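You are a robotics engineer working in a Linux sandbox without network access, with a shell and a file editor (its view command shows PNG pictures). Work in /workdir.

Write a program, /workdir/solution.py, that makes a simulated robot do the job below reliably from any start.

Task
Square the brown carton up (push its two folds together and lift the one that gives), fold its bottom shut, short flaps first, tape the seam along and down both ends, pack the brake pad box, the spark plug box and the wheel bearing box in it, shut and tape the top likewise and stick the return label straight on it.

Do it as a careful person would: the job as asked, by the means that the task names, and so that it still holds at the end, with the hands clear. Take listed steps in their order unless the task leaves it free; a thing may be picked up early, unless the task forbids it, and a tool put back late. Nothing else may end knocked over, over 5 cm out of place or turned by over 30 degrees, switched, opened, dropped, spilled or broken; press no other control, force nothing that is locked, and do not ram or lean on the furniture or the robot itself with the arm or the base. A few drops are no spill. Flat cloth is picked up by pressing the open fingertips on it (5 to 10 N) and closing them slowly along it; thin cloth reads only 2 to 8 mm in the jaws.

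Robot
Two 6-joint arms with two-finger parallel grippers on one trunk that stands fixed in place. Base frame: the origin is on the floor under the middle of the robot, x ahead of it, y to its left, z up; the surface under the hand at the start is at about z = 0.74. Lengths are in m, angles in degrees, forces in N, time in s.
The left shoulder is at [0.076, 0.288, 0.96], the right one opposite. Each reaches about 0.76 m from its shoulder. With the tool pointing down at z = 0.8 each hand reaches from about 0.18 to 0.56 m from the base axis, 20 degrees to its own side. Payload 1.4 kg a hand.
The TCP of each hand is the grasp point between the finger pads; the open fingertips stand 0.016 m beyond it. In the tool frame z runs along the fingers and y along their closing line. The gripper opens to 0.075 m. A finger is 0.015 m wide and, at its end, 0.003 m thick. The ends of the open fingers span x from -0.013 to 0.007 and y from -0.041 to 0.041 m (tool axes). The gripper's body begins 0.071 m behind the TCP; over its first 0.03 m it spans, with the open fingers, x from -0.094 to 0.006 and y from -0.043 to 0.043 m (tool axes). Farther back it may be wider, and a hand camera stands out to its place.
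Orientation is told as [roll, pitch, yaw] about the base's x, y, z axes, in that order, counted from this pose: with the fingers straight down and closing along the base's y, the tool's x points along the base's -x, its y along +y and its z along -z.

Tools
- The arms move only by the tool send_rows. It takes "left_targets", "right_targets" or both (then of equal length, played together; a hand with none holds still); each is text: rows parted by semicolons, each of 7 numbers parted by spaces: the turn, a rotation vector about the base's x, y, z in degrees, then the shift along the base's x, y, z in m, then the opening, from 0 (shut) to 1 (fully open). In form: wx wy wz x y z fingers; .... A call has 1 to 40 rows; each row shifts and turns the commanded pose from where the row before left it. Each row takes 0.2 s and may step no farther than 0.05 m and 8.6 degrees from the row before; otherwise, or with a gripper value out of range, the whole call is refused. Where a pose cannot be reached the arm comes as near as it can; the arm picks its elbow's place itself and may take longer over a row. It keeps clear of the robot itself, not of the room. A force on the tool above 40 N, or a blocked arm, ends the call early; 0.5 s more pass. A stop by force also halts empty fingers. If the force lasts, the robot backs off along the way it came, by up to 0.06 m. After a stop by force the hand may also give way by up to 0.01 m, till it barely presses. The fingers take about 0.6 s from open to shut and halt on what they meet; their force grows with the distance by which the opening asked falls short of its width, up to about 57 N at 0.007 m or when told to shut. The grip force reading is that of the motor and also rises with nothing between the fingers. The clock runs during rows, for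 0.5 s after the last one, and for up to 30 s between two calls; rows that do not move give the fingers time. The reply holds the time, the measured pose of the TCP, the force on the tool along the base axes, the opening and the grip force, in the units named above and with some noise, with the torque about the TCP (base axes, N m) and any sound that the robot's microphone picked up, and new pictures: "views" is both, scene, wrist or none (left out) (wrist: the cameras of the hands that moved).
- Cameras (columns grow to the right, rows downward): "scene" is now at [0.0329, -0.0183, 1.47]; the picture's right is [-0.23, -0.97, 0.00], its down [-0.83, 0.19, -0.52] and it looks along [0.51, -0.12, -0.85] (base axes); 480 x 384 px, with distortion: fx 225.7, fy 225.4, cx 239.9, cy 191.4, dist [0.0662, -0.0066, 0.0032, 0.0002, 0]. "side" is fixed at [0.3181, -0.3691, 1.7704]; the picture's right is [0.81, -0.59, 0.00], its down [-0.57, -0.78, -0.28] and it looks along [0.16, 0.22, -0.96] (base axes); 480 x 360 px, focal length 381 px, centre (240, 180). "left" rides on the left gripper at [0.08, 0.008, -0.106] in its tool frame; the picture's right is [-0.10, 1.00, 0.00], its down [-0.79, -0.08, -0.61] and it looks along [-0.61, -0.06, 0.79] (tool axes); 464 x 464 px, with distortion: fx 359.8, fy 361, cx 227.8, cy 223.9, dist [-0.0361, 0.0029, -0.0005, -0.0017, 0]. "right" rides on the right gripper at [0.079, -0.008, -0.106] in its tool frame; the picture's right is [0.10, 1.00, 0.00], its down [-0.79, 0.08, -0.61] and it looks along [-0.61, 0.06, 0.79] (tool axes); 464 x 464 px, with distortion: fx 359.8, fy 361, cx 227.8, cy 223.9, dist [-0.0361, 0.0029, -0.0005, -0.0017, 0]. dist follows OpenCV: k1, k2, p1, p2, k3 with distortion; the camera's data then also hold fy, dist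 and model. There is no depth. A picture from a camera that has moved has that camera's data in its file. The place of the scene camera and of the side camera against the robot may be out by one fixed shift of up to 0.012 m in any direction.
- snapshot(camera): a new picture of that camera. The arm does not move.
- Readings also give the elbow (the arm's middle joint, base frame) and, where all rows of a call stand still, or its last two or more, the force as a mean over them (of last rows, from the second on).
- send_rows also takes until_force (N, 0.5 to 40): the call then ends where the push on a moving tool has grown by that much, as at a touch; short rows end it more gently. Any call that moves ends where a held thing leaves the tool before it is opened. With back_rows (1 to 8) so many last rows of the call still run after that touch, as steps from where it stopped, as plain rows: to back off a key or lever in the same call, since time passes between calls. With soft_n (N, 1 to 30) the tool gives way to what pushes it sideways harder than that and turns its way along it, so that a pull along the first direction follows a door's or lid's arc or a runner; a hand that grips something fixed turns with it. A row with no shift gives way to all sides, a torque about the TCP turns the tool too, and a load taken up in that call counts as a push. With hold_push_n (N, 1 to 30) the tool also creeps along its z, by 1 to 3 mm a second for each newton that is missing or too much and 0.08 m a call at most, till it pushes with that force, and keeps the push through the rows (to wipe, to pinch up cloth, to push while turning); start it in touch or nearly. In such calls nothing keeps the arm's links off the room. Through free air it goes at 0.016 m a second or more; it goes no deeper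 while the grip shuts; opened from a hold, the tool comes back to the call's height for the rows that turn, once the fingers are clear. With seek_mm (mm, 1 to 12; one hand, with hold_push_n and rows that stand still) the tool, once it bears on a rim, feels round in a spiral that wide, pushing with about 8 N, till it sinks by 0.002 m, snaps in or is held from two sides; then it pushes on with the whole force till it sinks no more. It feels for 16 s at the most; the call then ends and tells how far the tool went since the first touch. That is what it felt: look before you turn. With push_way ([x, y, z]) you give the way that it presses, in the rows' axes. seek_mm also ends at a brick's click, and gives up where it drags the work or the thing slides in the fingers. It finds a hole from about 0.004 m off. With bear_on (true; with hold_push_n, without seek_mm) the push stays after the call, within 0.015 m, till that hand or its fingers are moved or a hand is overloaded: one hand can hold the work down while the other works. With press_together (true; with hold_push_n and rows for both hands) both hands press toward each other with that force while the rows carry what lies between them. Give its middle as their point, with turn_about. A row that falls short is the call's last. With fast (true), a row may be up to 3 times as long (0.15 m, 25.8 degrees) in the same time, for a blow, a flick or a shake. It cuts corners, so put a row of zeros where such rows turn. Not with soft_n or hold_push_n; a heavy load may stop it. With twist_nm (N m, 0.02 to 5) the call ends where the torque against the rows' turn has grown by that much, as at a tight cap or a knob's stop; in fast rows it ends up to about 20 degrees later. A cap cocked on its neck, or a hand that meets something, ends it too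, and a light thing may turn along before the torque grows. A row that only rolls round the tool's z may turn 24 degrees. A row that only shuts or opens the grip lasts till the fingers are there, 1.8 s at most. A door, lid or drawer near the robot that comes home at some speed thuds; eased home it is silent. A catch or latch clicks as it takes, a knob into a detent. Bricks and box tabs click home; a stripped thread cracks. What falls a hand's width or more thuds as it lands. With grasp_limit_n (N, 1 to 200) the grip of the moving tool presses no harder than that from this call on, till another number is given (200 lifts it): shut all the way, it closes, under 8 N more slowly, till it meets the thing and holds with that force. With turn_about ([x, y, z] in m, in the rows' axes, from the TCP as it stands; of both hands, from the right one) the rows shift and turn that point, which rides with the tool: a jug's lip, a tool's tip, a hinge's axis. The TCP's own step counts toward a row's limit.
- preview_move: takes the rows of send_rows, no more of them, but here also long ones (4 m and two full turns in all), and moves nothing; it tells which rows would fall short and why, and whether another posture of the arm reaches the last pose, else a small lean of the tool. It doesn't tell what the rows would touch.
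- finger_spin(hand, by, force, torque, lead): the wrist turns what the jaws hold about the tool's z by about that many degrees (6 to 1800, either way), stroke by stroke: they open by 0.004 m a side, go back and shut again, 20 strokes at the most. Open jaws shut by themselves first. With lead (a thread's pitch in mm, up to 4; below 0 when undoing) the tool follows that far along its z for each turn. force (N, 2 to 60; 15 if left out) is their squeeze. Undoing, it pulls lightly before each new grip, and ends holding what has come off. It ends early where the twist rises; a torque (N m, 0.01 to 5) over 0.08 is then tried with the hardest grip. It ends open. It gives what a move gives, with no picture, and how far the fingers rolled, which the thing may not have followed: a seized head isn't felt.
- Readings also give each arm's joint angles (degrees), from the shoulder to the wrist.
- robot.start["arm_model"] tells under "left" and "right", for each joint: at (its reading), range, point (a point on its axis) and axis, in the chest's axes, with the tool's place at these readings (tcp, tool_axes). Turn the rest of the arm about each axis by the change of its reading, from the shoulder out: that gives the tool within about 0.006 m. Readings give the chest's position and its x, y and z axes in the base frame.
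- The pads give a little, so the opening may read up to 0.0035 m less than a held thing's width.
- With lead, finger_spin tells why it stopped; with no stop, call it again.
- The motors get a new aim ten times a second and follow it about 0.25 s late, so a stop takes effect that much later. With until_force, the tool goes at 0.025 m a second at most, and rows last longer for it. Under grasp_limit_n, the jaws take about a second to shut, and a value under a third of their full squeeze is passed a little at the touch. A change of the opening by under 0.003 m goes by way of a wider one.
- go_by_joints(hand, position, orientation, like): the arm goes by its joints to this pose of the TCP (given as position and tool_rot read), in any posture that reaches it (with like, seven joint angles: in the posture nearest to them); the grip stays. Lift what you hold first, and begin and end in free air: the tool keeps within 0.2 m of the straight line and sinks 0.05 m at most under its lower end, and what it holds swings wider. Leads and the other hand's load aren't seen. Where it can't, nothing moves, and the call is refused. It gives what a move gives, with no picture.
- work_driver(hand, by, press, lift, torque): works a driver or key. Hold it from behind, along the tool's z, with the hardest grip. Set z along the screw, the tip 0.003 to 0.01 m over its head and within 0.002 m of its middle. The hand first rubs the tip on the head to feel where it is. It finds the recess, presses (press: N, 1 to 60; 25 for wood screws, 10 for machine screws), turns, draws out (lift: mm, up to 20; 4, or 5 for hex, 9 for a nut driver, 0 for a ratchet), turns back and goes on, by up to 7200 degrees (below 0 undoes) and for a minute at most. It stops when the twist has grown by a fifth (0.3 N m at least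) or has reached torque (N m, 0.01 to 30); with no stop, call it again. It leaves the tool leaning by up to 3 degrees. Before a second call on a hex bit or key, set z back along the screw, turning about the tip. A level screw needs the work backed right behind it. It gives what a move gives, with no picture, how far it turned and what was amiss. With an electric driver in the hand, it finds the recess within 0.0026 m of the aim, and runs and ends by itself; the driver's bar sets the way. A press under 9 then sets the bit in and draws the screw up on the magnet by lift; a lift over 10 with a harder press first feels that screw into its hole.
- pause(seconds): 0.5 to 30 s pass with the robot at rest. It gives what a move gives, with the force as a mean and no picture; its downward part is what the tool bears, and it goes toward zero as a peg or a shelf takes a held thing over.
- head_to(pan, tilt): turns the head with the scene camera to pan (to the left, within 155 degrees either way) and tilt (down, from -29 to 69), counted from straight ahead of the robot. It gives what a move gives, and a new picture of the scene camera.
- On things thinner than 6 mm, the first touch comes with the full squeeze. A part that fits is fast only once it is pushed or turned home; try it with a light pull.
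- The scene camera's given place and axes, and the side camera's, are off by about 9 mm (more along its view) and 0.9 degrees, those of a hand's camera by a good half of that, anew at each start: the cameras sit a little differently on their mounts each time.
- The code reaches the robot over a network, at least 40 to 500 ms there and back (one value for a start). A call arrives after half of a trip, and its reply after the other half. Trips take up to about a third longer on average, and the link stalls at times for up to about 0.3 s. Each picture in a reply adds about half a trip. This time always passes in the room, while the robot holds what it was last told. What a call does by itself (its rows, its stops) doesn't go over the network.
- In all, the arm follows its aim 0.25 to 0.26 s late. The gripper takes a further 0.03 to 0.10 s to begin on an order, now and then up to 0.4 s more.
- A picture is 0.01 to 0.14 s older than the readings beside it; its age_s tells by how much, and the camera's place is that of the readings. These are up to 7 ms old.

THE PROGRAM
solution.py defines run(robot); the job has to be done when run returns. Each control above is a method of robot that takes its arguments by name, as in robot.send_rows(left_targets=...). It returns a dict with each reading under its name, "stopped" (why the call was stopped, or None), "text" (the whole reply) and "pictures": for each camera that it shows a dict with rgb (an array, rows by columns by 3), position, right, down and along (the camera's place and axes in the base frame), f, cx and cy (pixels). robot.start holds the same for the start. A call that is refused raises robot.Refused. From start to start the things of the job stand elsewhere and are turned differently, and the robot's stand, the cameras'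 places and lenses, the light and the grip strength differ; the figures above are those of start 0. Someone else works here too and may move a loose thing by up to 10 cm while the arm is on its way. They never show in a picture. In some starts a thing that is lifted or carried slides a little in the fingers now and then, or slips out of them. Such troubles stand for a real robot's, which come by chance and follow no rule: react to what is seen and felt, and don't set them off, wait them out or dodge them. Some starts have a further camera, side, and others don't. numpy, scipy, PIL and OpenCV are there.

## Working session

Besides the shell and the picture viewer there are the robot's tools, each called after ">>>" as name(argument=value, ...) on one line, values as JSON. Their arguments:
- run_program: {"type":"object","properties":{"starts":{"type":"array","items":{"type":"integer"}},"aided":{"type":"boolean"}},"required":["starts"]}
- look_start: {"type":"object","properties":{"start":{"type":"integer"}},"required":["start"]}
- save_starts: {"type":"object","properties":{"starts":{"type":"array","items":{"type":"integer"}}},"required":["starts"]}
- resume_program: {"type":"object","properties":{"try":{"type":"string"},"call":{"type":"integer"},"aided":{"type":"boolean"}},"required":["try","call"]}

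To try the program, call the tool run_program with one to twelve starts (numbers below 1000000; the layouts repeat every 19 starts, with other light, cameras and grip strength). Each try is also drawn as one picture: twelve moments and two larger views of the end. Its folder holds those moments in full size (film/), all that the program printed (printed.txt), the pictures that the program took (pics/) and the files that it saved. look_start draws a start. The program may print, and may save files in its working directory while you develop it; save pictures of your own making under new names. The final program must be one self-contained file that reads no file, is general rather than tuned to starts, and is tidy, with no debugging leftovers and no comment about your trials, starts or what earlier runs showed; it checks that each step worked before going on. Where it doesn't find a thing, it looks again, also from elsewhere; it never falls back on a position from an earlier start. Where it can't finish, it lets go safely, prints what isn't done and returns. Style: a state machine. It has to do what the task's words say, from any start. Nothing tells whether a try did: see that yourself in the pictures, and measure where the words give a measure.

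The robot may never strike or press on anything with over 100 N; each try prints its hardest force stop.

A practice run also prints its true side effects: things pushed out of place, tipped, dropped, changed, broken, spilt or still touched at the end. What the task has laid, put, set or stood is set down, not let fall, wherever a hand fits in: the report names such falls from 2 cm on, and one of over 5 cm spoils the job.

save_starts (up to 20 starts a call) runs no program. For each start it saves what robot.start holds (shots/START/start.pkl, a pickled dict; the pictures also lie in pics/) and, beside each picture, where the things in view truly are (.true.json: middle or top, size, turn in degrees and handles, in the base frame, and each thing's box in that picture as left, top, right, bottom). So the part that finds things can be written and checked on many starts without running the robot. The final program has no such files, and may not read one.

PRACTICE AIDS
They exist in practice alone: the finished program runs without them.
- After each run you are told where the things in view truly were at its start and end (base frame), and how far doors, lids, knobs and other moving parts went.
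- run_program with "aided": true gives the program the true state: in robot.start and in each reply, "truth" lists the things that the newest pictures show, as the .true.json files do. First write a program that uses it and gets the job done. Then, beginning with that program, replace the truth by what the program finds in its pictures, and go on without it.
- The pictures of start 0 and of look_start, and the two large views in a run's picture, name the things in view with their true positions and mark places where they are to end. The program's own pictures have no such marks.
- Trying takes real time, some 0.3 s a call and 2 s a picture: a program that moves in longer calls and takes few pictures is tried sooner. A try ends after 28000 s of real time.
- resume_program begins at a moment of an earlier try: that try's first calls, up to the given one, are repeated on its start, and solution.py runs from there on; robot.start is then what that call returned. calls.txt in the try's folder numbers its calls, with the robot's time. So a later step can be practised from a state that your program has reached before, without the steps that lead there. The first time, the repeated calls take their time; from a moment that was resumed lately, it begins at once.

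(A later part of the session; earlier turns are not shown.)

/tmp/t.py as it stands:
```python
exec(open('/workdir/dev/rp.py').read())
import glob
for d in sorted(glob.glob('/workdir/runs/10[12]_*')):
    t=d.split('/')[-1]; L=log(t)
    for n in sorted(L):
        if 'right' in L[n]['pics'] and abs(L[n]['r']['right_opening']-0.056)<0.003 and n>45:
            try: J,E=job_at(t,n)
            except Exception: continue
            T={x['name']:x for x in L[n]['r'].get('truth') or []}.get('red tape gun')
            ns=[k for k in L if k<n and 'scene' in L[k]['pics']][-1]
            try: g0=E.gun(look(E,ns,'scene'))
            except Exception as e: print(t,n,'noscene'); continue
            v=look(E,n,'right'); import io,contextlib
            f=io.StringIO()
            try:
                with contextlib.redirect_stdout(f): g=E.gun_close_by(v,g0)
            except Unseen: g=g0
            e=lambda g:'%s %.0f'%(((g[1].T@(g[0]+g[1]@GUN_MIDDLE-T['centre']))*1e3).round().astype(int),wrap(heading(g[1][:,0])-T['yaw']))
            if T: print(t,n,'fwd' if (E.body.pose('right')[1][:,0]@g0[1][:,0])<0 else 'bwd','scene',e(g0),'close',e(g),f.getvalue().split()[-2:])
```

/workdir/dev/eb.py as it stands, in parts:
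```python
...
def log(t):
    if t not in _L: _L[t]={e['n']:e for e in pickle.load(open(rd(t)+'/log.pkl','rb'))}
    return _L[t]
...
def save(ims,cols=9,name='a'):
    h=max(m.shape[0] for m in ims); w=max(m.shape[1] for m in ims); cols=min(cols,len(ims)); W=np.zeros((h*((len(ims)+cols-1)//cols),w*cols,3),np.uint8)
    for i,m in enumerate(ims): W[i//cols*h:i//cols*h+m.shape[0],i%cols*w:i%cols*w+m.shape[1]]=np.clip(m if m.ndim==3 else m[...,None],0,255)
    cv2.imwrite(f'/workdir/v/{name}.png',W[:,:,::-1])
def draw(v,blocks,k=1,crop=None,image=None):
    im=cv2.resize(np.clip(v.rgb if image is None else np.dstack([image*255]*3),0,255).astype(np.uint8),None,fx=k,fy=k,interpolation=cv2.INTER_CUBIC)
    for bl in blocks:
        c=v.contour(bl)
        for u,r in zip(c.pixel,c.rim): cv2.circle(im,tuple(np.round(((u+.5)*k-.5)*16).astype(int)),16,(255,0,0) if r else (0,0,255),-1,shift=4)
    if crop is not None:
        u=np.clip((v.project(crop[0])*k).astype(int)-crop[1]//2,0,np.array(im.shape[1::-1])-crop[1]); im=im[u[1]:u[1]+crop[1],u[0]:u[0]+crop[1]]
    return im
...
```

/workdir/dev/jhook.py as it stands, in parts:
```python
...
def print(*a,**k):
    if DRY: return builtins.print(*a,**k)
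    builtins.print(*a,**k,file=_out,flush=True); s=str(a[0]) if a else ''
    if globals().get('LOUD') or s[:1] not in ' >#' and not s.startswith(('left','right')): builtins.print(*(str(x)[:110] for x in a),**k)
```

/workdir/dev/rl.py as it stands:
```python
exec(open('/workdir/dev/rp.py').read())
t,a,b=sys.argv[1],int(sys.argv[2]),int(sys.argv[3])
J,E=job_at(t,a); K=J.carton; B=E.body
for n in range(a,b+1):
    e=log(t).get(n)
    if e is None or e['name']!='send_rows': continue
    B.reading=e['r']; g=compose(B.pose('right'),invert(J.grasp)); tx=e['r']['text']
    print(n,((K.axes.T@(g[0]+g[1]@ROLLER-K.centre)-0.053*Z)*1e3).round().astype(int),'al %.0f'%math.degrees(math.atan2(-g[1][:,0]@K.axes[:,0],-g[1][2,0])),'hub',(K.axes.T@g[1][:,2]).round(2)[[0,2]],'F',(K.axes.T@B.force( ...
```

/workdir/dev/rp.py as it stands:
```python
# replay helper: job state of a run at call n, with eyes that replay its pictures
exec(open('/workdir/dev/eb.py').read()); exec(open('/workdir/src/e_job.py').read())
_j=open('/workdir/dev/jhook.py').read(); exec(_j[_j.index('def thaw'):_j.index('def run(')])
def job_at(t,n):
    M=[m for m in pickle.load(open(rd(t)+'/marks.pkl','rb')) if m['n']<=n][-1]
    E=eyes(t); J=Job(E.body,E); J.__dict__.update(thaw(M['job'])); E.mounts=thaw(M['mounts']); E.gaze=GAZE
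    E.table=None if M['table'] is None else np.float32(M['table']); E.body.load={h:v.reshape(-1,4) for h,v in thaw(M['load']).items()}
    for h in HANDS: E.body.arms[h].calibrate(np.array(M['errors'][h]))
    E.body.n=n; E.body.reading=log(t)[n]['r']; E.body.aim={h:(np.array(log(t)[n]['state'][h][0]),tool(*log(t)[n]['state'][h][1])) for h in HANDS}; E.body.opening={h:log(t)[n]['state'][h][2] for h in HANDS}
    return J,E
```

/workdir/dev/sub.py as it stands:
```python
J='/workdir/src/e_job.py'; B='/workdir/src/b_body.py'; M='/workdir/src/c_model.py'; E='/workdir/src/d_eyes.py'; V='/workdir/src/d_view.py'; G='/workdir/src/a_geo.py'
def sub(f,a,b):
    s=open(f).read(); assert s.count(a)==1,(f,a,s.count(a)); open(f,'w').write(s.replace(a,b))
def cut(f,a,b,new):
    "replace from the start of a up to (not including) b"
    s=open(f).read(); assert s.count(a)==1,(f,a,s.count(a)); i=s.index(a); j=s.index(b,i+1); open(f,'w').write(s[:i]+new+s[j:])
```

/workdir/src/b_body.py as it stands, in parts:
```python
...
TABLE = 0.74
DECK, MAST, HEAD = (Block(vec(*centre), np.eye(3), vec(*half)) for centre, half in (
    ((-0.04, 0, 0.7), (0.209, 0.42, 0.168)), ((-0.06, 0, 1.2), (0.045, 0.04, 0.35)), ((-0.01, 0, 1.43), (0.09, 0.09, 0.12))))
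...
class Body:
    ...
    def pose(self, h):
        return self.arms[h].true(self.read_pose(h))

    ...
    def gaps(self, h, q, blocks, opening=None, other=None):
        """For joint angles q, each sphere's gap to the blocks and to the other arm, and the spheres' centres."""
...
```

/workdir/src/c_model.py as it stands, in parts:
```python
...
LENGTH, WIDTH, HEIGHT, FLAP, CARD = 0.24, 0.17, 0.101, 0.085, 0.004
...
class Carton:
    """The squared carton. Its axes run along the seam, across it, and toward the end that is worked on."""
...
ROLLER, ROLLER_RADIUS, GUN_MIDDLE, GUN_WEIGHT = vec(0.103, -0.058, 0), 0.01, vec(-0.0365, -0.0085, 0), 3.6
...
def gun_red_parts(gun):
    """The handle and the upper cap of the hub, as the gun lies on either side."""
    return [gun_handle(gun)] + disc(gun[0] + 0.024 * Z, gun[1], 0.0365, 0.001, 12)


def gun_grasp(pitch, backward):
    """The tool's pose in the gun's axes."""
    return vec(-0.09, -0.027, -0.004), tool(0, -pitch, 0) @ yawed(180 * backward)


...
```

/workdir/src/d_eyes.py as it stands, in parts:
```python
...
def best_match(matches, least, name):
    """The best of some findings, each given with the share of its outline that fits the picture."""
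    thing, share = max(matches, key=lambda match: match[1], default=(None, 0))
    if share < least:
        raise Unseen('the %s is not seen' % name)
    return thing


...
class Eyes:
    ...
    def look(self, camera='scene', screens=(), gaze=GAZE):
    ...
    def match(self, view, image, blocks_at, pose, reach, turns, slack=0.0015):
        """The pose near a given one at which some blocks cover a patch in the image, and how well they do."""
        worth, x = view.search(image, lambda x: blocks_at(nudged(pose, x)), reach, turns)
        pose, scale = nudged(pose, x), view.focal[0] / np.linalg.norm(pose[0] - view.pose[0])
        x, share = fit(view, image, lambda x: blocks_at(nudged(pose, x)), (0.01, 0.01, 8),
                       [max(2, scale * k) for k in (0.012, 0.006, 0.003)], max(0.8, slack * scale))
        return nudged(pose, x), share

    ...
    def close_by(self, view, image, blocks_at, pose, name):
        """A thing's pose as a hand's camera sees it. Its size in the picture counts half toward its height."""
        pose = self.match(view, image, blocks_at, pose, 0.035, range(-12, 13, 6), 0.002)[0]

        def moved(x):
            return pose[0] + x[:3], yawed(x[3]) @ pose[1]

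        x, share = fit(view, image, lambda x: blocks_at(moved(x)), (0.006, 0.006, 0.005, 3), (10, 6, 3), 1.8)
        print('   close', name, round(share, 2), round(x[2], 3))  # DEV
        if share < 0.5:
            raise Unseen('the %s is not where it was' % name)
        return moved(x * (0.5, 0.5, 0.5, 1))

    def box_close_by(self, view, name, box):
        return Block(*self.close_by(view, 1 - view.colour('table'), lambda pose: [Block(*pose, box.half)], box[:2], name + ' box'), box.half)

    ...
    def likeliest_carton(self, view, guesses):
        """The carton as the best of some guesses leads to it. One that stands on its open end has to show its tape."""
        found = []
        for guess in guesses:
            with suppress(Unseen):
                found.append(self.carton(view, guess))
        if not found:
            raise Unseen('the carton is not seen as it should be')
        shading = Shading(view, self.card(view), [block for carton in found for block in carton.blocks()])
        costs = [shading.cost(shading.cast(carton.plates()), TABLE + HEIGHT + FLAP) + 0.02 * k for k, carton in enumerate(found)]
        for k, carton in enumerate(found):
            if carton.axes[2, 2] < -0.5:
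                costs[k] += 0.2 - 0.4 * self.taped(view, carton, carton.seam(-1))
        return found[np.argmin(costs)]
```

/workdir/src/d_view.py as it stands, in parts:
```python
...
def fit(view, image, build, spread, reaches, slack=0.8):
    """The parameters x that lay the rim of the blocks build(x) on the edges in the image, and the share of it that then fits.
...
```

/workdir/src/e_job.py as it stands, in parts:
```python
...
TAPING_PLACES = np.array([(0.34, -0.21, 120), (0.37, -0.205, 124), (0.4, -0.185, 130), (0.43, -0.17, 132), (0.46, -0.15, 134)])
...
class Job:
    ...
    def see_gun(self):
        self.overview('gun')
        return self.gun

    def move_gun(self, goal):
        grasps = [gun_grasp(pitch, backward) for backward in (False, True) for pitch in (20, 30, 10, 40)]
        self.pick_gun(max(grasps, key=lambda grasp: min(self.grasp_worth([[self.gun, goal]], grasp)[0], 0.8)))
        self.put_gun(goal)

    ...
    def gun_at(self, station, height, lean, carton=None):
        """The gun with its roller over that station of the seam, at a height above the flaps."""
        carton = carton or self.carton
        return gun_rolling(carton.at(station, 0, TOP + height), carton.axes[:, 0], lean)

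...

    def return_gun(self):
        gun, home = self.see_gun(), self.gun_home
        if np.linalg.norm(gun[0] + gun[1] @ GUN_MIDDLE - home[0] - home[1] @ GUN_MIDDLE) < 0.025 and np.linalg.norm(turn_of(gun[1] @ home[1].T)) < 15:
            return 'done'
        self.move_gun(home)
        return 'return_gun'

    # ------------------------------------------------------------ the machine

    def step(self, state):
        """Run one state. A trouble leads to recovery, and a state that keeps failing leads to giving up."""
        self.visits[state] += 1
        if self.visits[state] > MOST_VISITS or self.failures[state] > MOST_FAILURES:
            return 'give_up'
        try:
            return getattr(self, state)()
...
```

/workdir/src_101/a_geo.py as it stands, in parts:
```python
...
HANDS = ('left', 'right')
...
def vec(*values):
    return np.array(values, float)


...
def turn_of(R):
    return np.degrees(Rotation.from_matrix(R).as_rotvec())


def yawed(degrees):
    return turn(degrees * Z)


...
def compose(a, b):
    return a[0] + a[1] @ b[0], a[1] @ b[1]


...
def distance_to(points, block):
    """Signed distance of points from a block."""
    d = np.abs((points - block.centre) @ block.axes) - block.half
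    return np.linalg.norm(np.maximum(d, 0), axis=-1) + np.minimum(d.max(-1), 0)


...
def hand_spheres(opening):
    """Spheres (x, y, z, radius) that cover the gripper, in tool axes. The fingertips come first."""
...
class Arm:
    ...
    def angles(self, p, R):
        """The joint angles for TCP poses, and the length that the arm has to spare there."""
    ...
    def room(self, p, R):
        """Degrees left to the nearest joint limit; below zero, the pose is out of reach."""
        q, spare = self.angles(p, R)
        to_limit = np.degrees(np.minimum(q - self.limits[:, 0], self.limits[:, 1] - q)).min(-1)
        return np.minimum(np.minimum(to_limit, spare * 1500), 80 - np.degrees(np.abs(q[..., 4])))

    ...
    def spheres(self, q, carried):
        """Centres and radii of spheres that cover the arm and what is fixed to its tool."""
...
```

```bash
cd /workdir && python3 - <<'EOF'
exec(open('/workdir/dev/sub.py').read())
cut(E,"""        pose = self.match(view, image, blocks_at, pose, 0.035, range(-12, 13, 6), 0.002)[0]
""","""    def box_close_by(""","""        found = []
        for reach in (0.035, 0.012):
            near = self.match(view, image, blocks_at, pose, reach, range(-12, 13, 6), 0.002)[0]

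            def moved(x):
                return near[0] + x[:3], yawed(x[3]) @ near[1]

            x, share = fit(view, image, lambda x: blocks_at(moved(x)), (0.006, 0.006, 0.005, 3), (10, 6, 3), 1.8)
            found.append((moved(x * (0.5, 0.5, 0.5, 1)), share))
            if share > 0.85:
                break
        print('   close', name, [round(match[1], 2) for match in found], round(x[2], 3))  # DEV
        return best_match(found, 0.6, name)

""")
cut(J,"""        gun, home = self.see_gun(), self.gun_home
""","""    # ------------------------------------------------------------ the machine""","""        \"\"\"Lay the gun where it was found; after a near miss, aim as far to the other side.\"\"\"
        gun, home = self.see_gun(), self.gun_home
        miss = gun[0] + gun[1] @ GUN_MIDDLE - home[0] - home[1] @ GUN_MIDDLE
        if np.linalg.norm(miss) < 0.02 + 0.005 * self.visits['return_gun'] and np.linalg.norm(turn_of(gun[1] @ home[1].T)) < 15:
            return 'done'
        self.move_gun((home[0] - miss * (self.visits['return_gun'] > 1 and np.linalg.norm(miss) < 0.045), home[1]))
        return 'return_gun'

""")
EOF
grep -n "def cut" -A8 dev/sub.py; sed -i 's/ f.getvalue().split()\[-2:\]/ f.getvalue()[-40:-1]/; s/f.getvalue().split()\[-2:\]/f.getvalue()[-60:-1]/; s/runs\/10\[12\]_\*/runs\/102_start47/' /tmp/t.py; python3 /tmp/t.py; python3 - <<'EOF'
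exec(open('/workdir/dev/rp.py').read())
t='102_start49'; L=log(t); J,E=job_at(t,450); B=E.body
for n in range(449,462):
    r=L[n]['r']; B.reading=r; B.aim={h:B.pose(h) for h in HANDS}
    q=B.arms['right'].angles(*B.pose('right'))[0]
    g,c=B.gaps('right',q,[],0.3); g2,_=B.gaps('right',q,[],0.3,False)
    print(n,np.round(r['right_joint angles']),r['right_position'],g.min().round(3),g.argmin(),g2.min().round(3),g2.argmin(),[l[:260] for l in r['text'].split('\n') if 'reach' in l])
EOF
python3 dev/rl.py 102_start49 436 455
```

```text
4:def cut(f,a,b,new):
5-    "replace from the start of a up to (not including) b"
6-    s=open(f).read(); assert s.count(a)==1,(f,a,s.count(a)); i=s.index(a); j=s.index(b,i+1); open(f,'w').write(s[:i]+new+s[j:])
102_start47 46 fwd scene [-17   1   0] -1 close [-24  -6  -4] -2    close tape gun [np.float64(0.98)] -0.007
102_start47 169 bwd scene [-20  11   0] -1 close [-30   5  -3] -2    close tape gun [np.float64(0.92)] -0.007
102_start47 451 fwd scene [-20  11   0] -0 close [-20  11   0] -0   close tape gun [np.float64(0.59), np.float64(0.58)] 0.006
102_start47 464 fwd scene [-20  12   0] -1 close [  0 -18   2] 4    close tape gun [np.float64(0.68), np.float64(0.7)] 0.004
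102_start47 478 fwd scene [-20  13   0] -1 close [-20  13   0] -1   close tape gun [np.float64(0.54), np.float64(0.53)] 0.005
102_start47 494 bwd scene [-22   4   0] -0 close [-30  -5  -3] -2    close tape gun [np.float64(0.9)] -0.007
102_start47 623 fwd scene [-22   4   0] -1 close [-31  -6  -4] -1    close tape gun [np.float64(0.94)] -0.008
449 [ 91. -11.   0. 117.  24. 154. -19.] [0.2103, 0.0018, 1.091] 0.03 37 0.03 37 []
450 [ 94.  -4.   0. 114.  24. 158. -18.] [0.1949, 0.0227, 1.0813] 0.009 59 0.009 59 []
451 [ 96.   0.   0. 113.  25. 161. -16.] [0.187, 0.0315, 1.0663] -0.001 59 -0.001 59 ["right hand out of reach, approached as far as the arm can: row 3 (row 3: the arm would meet the robot's body; short by 0.005 m and 1.0 degrees)"]
452 [ 96.   0.   0. 113.  25. 161. -16.] [0.187, 0.0315, 1.0663] -0.001 59 -0.001 59 []
453 [ 96.   1.   0. 113.  25. 161. -16.] [0.1872, 0.0315, 1.0661] -0.001 59 -0.001 59 ["right hand out of reach, approached as far as the arm can: row 1 (row 1: the arm would meet the robot's body; short by 0.004 m and 0.0 degrees)"]
454 [ 96.   1.   0. 113.  25. 161. -16.] [0.1871, 0.0315, 1.0661] -0.001 59 -0.001 59 ["right hand out of reach, approached as far as the arm can: row 1 (row 1: the arm would meet the robot's body; short by 0.008 m and 1.0 degrees)"]
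455 [ 96.   1.   0. 113.  25. 161. -16.] [0.187, 0.0316, 1.0662] -0.001 59 -0.001 59 []
456 [ 96.   1.   0. 113.  25. 161. -16.] [0.1868, 0.0318, 1.0663] -0.002 59 -0.002 59 []
457 [ 96.   1.   0. 113.  25. 161. -16.] [0.1868, 0.0319, 1.0663] -0.002 59 -0.002 59 ["right hand out of reach, approached as far as the arm can: row 1 (row 1: the arm would meet the robot's body; short by 0.011 m and 0.0 degrees)"]
458 [ 96.   1.   0. 113.  25. 161. -16.] [0.1868, 0.0319, 1.0663] -0.002 59 -0.002 59 ["right hand out of reach, approached as far as the arm can: row 1 (row 1: the arm would meet the robot's body; short by 0.011 m and 0.0 degrees)"]
459 [ 96.   1.   0. 113.  25. 161. -16.] [0.1868, 0.0319, 1.0664] -0.002 59 -0.002 59 []
460 [ 96.   1.   0. 113.  25. 161. -16.] [0.1868, 0.0319, 1.0664] -0.002 59 -0.002 59 ["right hand out of reach, approached as far as the arm can: row 1 (row 1: the arm would meet the robot's body; short by 0.012 m and 0.0 degrees)"]
461 [ 96.   1.   0. 113.  25. 161. -16.] [0.1868, 0.0319, 1.0664] -0.002 59 -0.002 59 ["right hand out of reach, approached as far as the arm can: row 1 (row 1: the arm would meet the robot's body; short by 0.011 m and 0.0 degrees)"]
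436 [-30   1  10] al 16 hub [ 0.01 -0.  ] F [-1  0  3] L [120   0  26] [-1  0  0] 
437 [-30   1   9] al 16 hub [ 0.01 -0.  ] F [-1  0  2] L [ 57 -63  34] [ 3  2 -1] 
438 [-30   1   9] al 16 hub [ 0.01 -0.  ] F [-2 -1  3] L [ 60 -61  14] [-1 -1  1] 
439 [-30   1   9] al 16 hub [ 0.01 -0.  ] F [-2 -1  3] L [ 54 -61  16] [-1 -1  0] 
440 [-30   1   9] al 16 hub [ 0.01 -0.  ] F [-1 -1  3] L [ 61 -58  -8] [ 0  1 20] 
442 [-5  1 10] al 21 hub [0.   0.01] F [-1 -1  3] L [ 61 -58  -8] [-2  0 20]  rip
443 [13  0 10] al 27 hub [-0.    0.01] F [ 0 -1  3] L [ 61 -58  -8] [-1  0 21]  rip
444 [36  3 11] al 31 hub [0.   0.01] F [-1  0  1] L [ 61 -58  -8] [ 0  0 20]  rip
445 [59  0 12] al 36 hub [0.01 0.01] F [0 0 1] L [ 61 -58  -8] [-1  0 21]  rip
446 [80 -1 12] al 42 hub [0.01 0.01] F [-2  0  2] L [ 61 -58  -8] [-1  0 21]  rip
447 [90  2 12] al 47 hub [0.02 0.01] F [-2  1  2] L [ 61 -58  -8] [-1  0 21]  rip
448 [101   3  12] al 51 hub [0.02 0.01] F [-3  0  1] L [ 61 -58  -7] [-1  0 20] 
449 [131  -5  10] al 50 hub [-0. -0.] F [-1  1 -5] L [ 61 -58  -8] [ 0  0 21]  rip
450 [148  -7   9] al 54 hub [-0.   -0.01] F [-3  0 -6] L [ 61 -58  -7] [ 1  0 20] 
451 [151  -4   4] al 57 hub [ 0.01 -0.  ] F [-3  0 -5] L [ 61 -58  -7] [-1  0 20] 
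453 [151  -4   4] al 58 hub [ 0.01 -0.  ] F [-2  1 -5] L [ 61 -58  -7] [-1  0 20] 
454 [151  -3   4] al 58 hub [ 0.01 -0.  ] F [-3  0 -5] L [ 60 -58  -7] [ 0  0 22] 
455 [151  -3   4] al 58 hub [ 0.01 -0.  ] F [-2  1 -3] L [ 64 -56   1] [ 4  2 -2] 
```

```bash
cd /workdir && cat > /tmp/t2.py <<'EOF'
exec(open('/workdir/dev/rp.py').read())
t='102_start47'; ims=[]
for n in (451,464,623):
    J,E=job_at(t,n); L=log(t); ns=[k for k in L if k<n and 'scene' in L[k]['pics']][-1]; g0=E.gun(look(E,ns,'scene')); v=look(E,n,'right')
    print(np.degrees(v.angles).round(),L[n]['r']['right_joint angles'],L[n]['pics']['right'].get('age_s'),L[n]['r']['t']-L[n-1]['r']['t'])
    ims.append(draw(v,[gun_red_parts(g0)]))
save(ims,3)
J,E=job_at('102_start49',450); B=E.body; g=gun_grasp(20,True)
for pl in [*TAPING_PLACES,(0.375,-0.203,130),(0.375,-0.203,124),(0.375,-0.22,127),(0.385,-0.195,127)]:
    K=Carton(vec(*pl[:2],TABLE+HEIGHT/2+FLAP),yawed(pl[2])); o=[]
    for legs in (1,0):
        K=K if legs else Carton(vec(*pl[:2],TABLE+HEIGHT/2),K.axes,legs=False)
        for w in ((0.147,0.004,60),(0.147,-0.018,60),(0.136,-0.052,60),(0.147,0,54),(-0.15,-0.045,-20)):
            p=compose(J.gun_at(*w,K),g); q=B.arms['right'].angles(*p)[0]; c,r=B.arms['right'].spheres(q,hand_spheres(0.3))
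            o.append('%3d/%2d'%(1e3*min((distance_to(c[:-2],b)-r[:-2]).min() for b in (MAST,HEAD,DECK)),B.arms['right'].room(*p)))
    print(pl,*o)
EOF
python3 /tmp/t2.py; sed -n 95,225p src/a_geo.py
```

```text
[-51.  72.   6.  92.  17.  90.] [-51.2, 71.7, 0.0, 19.5, 78.2, 72.8, -89.6] 0.026 0.0
[-51.  69.  12.  92.  17.  89.] [-50.6, 69.5, 0.0, 25.5, 78.8, 72.7, -89.2] 0.04 0.0
[-52.  60.  30.  80.  16.  69.] [-51.9, 60.0, 0.0, 43.3, 66.0, 73.9, -68.8] 0.055 0.0
[  0.34  -0.21 120.  ]   3/ 2   3/ 2   8/ 2  11/ 5 176/14   3/ 2   3/ 2   4/ 2  11/ 5 169/14
[  0.37   -0.205 124.   ]  14/ 6  14/ 6  20/ 7  23/ 9 171/15  14/ 6  14/ 6   4/ 7  23/ 9 168/15
[  0.4    -0.185 130.   ]  20/12  20/12  27/13  33/16 161/16  20/12  20/12   4/13  33/16 158/16
[  0.43  -0.17 132.  ]  39/18  39/18  45/19  50/22 151/17  39/18  38/18   4/19  50/22 150/17
[  0.46  -0.15 134.  ]  57/23  57/23  63/25  68/27 135/18  57/23  40/23  13/25  68/27 138/18
(0.375, -0.203, 130)  -2/ 8  -2/ 8   5/ 9  11/11 163/13  -2/ 8  -2/ 8   4/ 9  11/11 161/13
(0.375, -0.203, 124)  19/ 7  19/ 7  24/ 8  27/10 170/16  19/ 7  19/ 7   4/ 8  27/10 167/16
(0.375, -0.22, 127)  10/ 7  10/ 7  17/ 8  23/11 164/13  10/ 7  10/ 7   4/ 8  23/11 162/13
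(0.385, -0.195, 127)  17/ 9  17/ 9  23/10  27/12 167/15  17/ 9  17/ 9   4/10  27/12 164/15

def hand_spheres(opening):
    """Spheres (x, y, z, radius) that cover the gripper, in tool axes. The fingertips come first."""
    gap = 0.0375 * opening
    finger = [(-0.007, 0.001, 0.012, 0.004), (0.002, 0.001, 0.012, 0.004), (-0.017, 0.003, -0.002, 0.005),
              (0.001, 0.003, -0.002, 0.005), (-0.032, 0.005, -0.018, 0.007), (-0.016, 0.005, -0.018, 0.007),
              (0.0, 0.006, -0.018, 0.007), (-0.048, 0.008, -0.035, 0.009), (-0.025, 0.009, -0.035, 0.01),
              (-0.003, 0.011, -0.035, 0.011), (-0.072, 0.016, -0.058, 0.014), (-0.04, 0.018, -0.057, 0.016),
              (-0.007, 0.02, -0.057, 0.016)]
    spheres = [(x, s * (gap + y), z, r) for x, y, z, r in finger for s in (1, -1)]
    spheres += [(x, y, -0.083, 0.016) for x in (-0.08, -0.044, -0.008) for y in (-0.029, 0, 0.029)]
    spheres += [(-0.044, 0, z, 0.034) for z in (-0.11, -0.14, -0.17)]
    spheres += [(x, 0, -0.117, 0.009) for x in (0.005, 0.02, 0.035, 0.05, 0.065)] + [(0.087, 0, -0.113, 0.021)]
    return np.array(spheres)


class Arm:
    """Closed-form kinematics of one arm, derived from the model that the robot gives.

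    Angles (radians): heading, lean of the upper arm, elbow, wrist pitch, wrist swing and wrist roll.
    """
    JOINTS = [0, 1, 3, 4, 5, 6]
    STIFFNESS = vec(80, 80, 80, 12, 12, 12)
    MOST_LEAD = 0.047

    def __init__(self, model, chest):
        at, span, point, axis = (np.array(model[k], float)[self.JOINTS] for k in ('at', 'range', 'point', 'axis'))
        point, tcp, R = point + chest, np.array(model['tcp']) + chest, np.array(model['tool_axes']).T
        reach = np.linalg.lstsq(np.column_stack([R[:, 2], -axis[4]]), point[4] - point[5], rcond=None)[0][0]
        wrist = point[5] + reach * R[:, 2]
        self.base = vec(point[0][0], point[0][1], point[1][2])
        self.offset = np.linalg.norm(point[1] - self.base)
        self.links = np.linalg.norm([point[2] - point[1], point[3] - point[2], wrist - point[3]], axis=1)
        self.wrist = R.T @ (wrist - tcp)
        q = self.angles(tcp, R)[0]
        sense = np.sign((self.chain(q)[3] * axis).sum(1))
        self.limits = np.sort(q[:, None] + sense[:, None] * np.radians(span - at[:, None]), axis=1)
        self.errors = np.zeros(6)

    def calibrate(self, errors):
        """Note by how much the joints truly stand beyond their readings."""
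        self.limits, self.errors = self.limits + (errors - self.errors)[:, None], errors

    def true(self, pose):
        return self.chain(self.angles(*pose)[0] + self.errors)[:2]

    def told(self, pose):
        return self.chain(self.angles(*pose)[0] - self.errors)[:2]

    def angles(self, p, R):
        """The joint angles for TCP poses, and the length that the arm has to spare there."""
        w = p + R @ self.wrist - self.base
        yaw = np.arctan2(w[..., 1], w[..., 0])
        out = np.stack([np.cos(yaw), np.sin(yaw), 0 * yaw], -1)
        z = R[..., 2]
        swing = np.arcsin(np.clip((z * np.cross(Z, out)).sum(-1), -1, 1))
        pitch = np.arctan2((z * out).sum(-1), -z[..., 2])
        hinge = -out * np.cos(pitch)[..., None] - Z * np.sin(pitch)[..., None]
        roll = np.arctan2((hinge * R[..., 1]).sum(-1), (hinge * R[..., 0]).sum(-1))
        a, b, c = self.links
        r = np.hypot(w[..., 0], w[..., 1]) - self.offset - c * np.sin(pitch)
        h = w[..., 2] + c * np.cos(pitch)
        far = np.hypot(r, h)
        lean = np.arctan2(r, h) - np.arccos(np.clip((a * a + far * far - b * b) / (2 * a * far), -1, 1))
        elbow = np.pi - np.arccos(np.clip((a * a + b * b - far * far) / (2 * a * b), -1, 1))
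        return np.stack([yaw, lean, elbow, np.pi - pitch - lean - elbow, swing, roll], -1), a + b - far

    def room(self, p, R):
        """Degrees left to the nearest joint limit; below zero, the pose is out of reach."""
        q, spare = self.angles(p, R)
        to_limit = np.degrees(np.minimum(q - self.limits[:, 0], self.limits[:, 1] - q)).min(-1)
        return np.minimum(np.minimum(to_limit, spare * 1500), 80 - np.degrees(np.abs(q[..., 4])))

    def eased(self, p, R):
        """The nearest pose that keeps off the limits of the wrist and of the reach; it keeps the place if it can."""
        for _ in range(8):
            q, spare = self.angles(p, R)
            within = np.clip(q, self.limits[:, 0] + 0.04, self.limits[:, 1] - 0.04)
            if spare < 0.004:
                points = self.chain(q)[2]
                p = p + (0.0045 - spare) * unit(points[1] - points[3])
            elif np.abs(q - within).max() > 0.002:
                R = self.chain(within)[1]
            else:
                break
        return self.chain(within)[:2] if spare >= 0.004 else (p, R)

    def chain(self, q):
        """TCP, tool axes, and a point and the axis of each joint."""
        yaw, lean, elbow, bend, swing, roll = (q[..., i, None] for i in range(6))
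        out = np.cos(yaw) * X + np.sin(yaw) * Y
        across = np.cross(Z, out)
        pitch = np.pi - bend - lean - elbow
        shoulder = self.base + self.offset * out
        middle = shoulder + self.links[0] * (np.sin(lean) * out + np.cos(lean) * Z)
        end = middle + self.links[1] * (np.sin(lean + elbow) * out + np.cos(lean + elbow) * Z)
        link = np.sin(pitch) * out - np.cos(pitch) * Z
        wrist = end + self.links[2] * link
        z = np.cos(swing) * link + np.sin(swing) * across
        hinge = -np.cos(pitch) * out - np.sin(pitch) * Z
        x = np.cos(roll) * hinge - np.sin(roll) * np.cross(z, hinge)
        R = np.stack([x, np.cross(z, x), z], -1)
        points = np.stack([self.base + 0 * out, shoulder, middle, end, wrist, wrist], -2)
        return wrist - R @ self.wrist, R, points, np.stack([Z + 0 * out, across, across, across, -hinge, -z], -2)

    def yielding(self, p, R, loads):
        """The commanded angles under which the soft arm rests at (p, R) while it exerts these (point, force) loads.

        Where the command would lead so far that the arm would count as blocked, only a share of the loads is exerted.
        """
        q = self.angles(p, R)[0]
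        _, _, points, axes = self.chain(q)
        give = sum(np.cross(axes, at[..., None, :] - points) @ force for at, force in loads) / self.STIFFNESS
        lead = np.linalg.norm(self.chain(q + give)[0] - p, axis=-1) - 0.0036 * np.linalg.norm(sum(force for _, force in loads))
        share = self.MOST_LEAD / np.maximum(lead, self.MOST_LEAD)
        return q + give * share[..., None], share

    def pushing(self, p, R, loads):
        return self.chain(self.yielding(p, R, loads)[0])[:2]

    def spheres(self, q, carried):
        """Centres and radii of spheres that cover the arm and what is fixed to its tool."""
        p, R, points, axes = self.chain(q)
        _, shoulder, middle, end, wrist, _ = (points[..., i, :] for i in range(6))
        top = axes[..., 4, :]
        links = [wrist + 0.04 * top, wrist + 0.07 * top, end + 0.05 * top, end]
        links += [middle + k * (end - middle) for k in (0.8, 0.6, 0.4, 0.2, 0.0)]
        links += [shoulder + k * (middle - shoulder) for k in (0.75, 0.5, 0.25, 0.0)]
        on_tool = p[..., None, :] + carried[:, :3] @ np.swapaxes(R, -1, -2)
        radii = np.r_[carried[:, 3], 0.036, 0.036, 0.032, 0.045, [0.043] * 4, 0.06, [0.045] * 3, 0.06]
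        return np.concatenate([on_tool, np.stack(links, -2)], -2), radii
```

View /workdir/v/a.png

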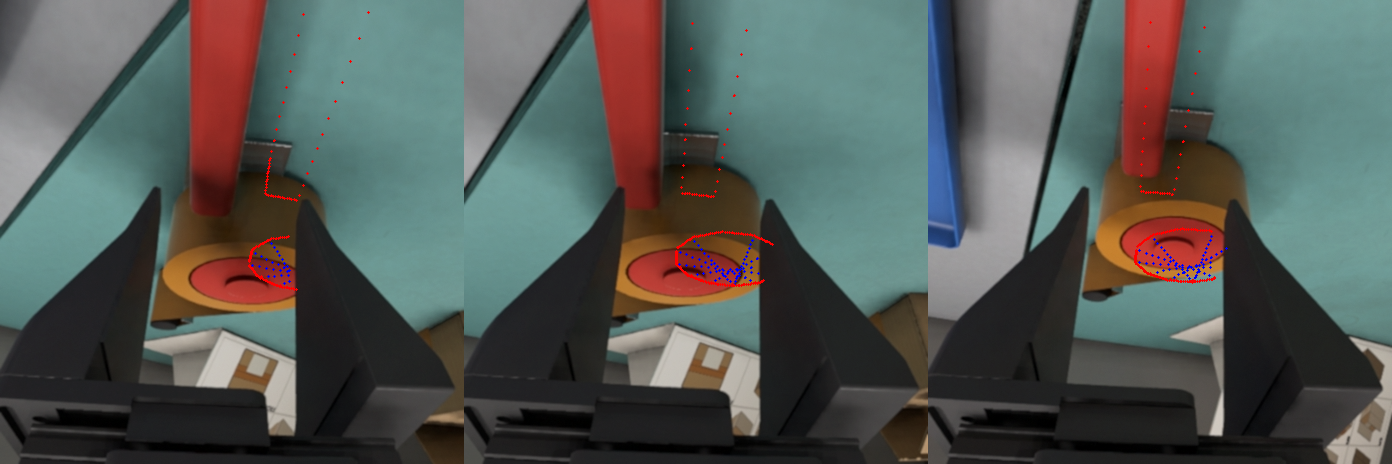

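```bash
cd /workdir; wc src/*.py; cat dev/j.sh; cat dev/dryall.sh; ls runs | tail -20
```

```text
   225   1387   9810 src/a_geo.py
   289   1893  15592 src/b_body.py
   223   1701  11341 src/c_model.py
   370   2522  21488 src/d_eyes.py
   234   1719  13645 src/d_view.py
   970   6950  59691 src/e_job.py
  2311  16172 131567 total
#!/bin/bash
# j.sh TRY CALL [STOP states] | j.sh - START [STOP]; PY="python appended", job state = last mark <= CALL
cd /workdir; t=$1; c=$2; echo "STOP='''$3'''.split()" > /tmp/st.py
if [ $t = - ]; then a=$c; else python3 dev/st.py $t $c >> /tmp/st.py; a="$t $c"
python3 -c "
import pickle,glob;print('JOB=%r'%[m for m in pickle.load(open(glob.glob('runs/${t}*/marks.pkl')[0],'rb')) if m['n']<=$c][-1])" >> /tmp/st.py; fi
echo "STEP=[]; CAMS='side'; $PY" > /tmp/e.py
cat src/a_geo.py src/b_body.py src/c_model.py src/d_view.py src/d_eyes.py src/e_job.py dev/hook.py /tmp/st.py dev/jhook.py /tmp/e.py dev/xroute.py dev/xstep.py $EXTRA > solution.py
python3 -m pyflakes solution.py 2>/dev/null | grep -i undefined
python3 -c "compile(open('solution.py').read(),'s','exec')"
#!/bin/bash
cd /workdir; export OMP_NUM_THREADS=1
python3 dev/dry3.py ${A:-0,2,4,6,8,10,12,14,16,18} "$@" > /tmp/d0.txt 2>&1 &
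python3 dev/dry3.py ${B:-1,3,5,7,9,11,13,15,17} "$@" > /tmp/d1.txt 2>&1; wait; cat /tmp/d0.txt /tmp/d1.txt | grep -v '^The label'
101_start25
101_start26
101_start27
101_start28
101_start31
101_start35
101_start37
102_start40
102_start42
102_start43
102_start46
102_start47
102_start48
102_start49
102_start51
102_start52
102_start53
102_start54
102_start55
103_start53
```

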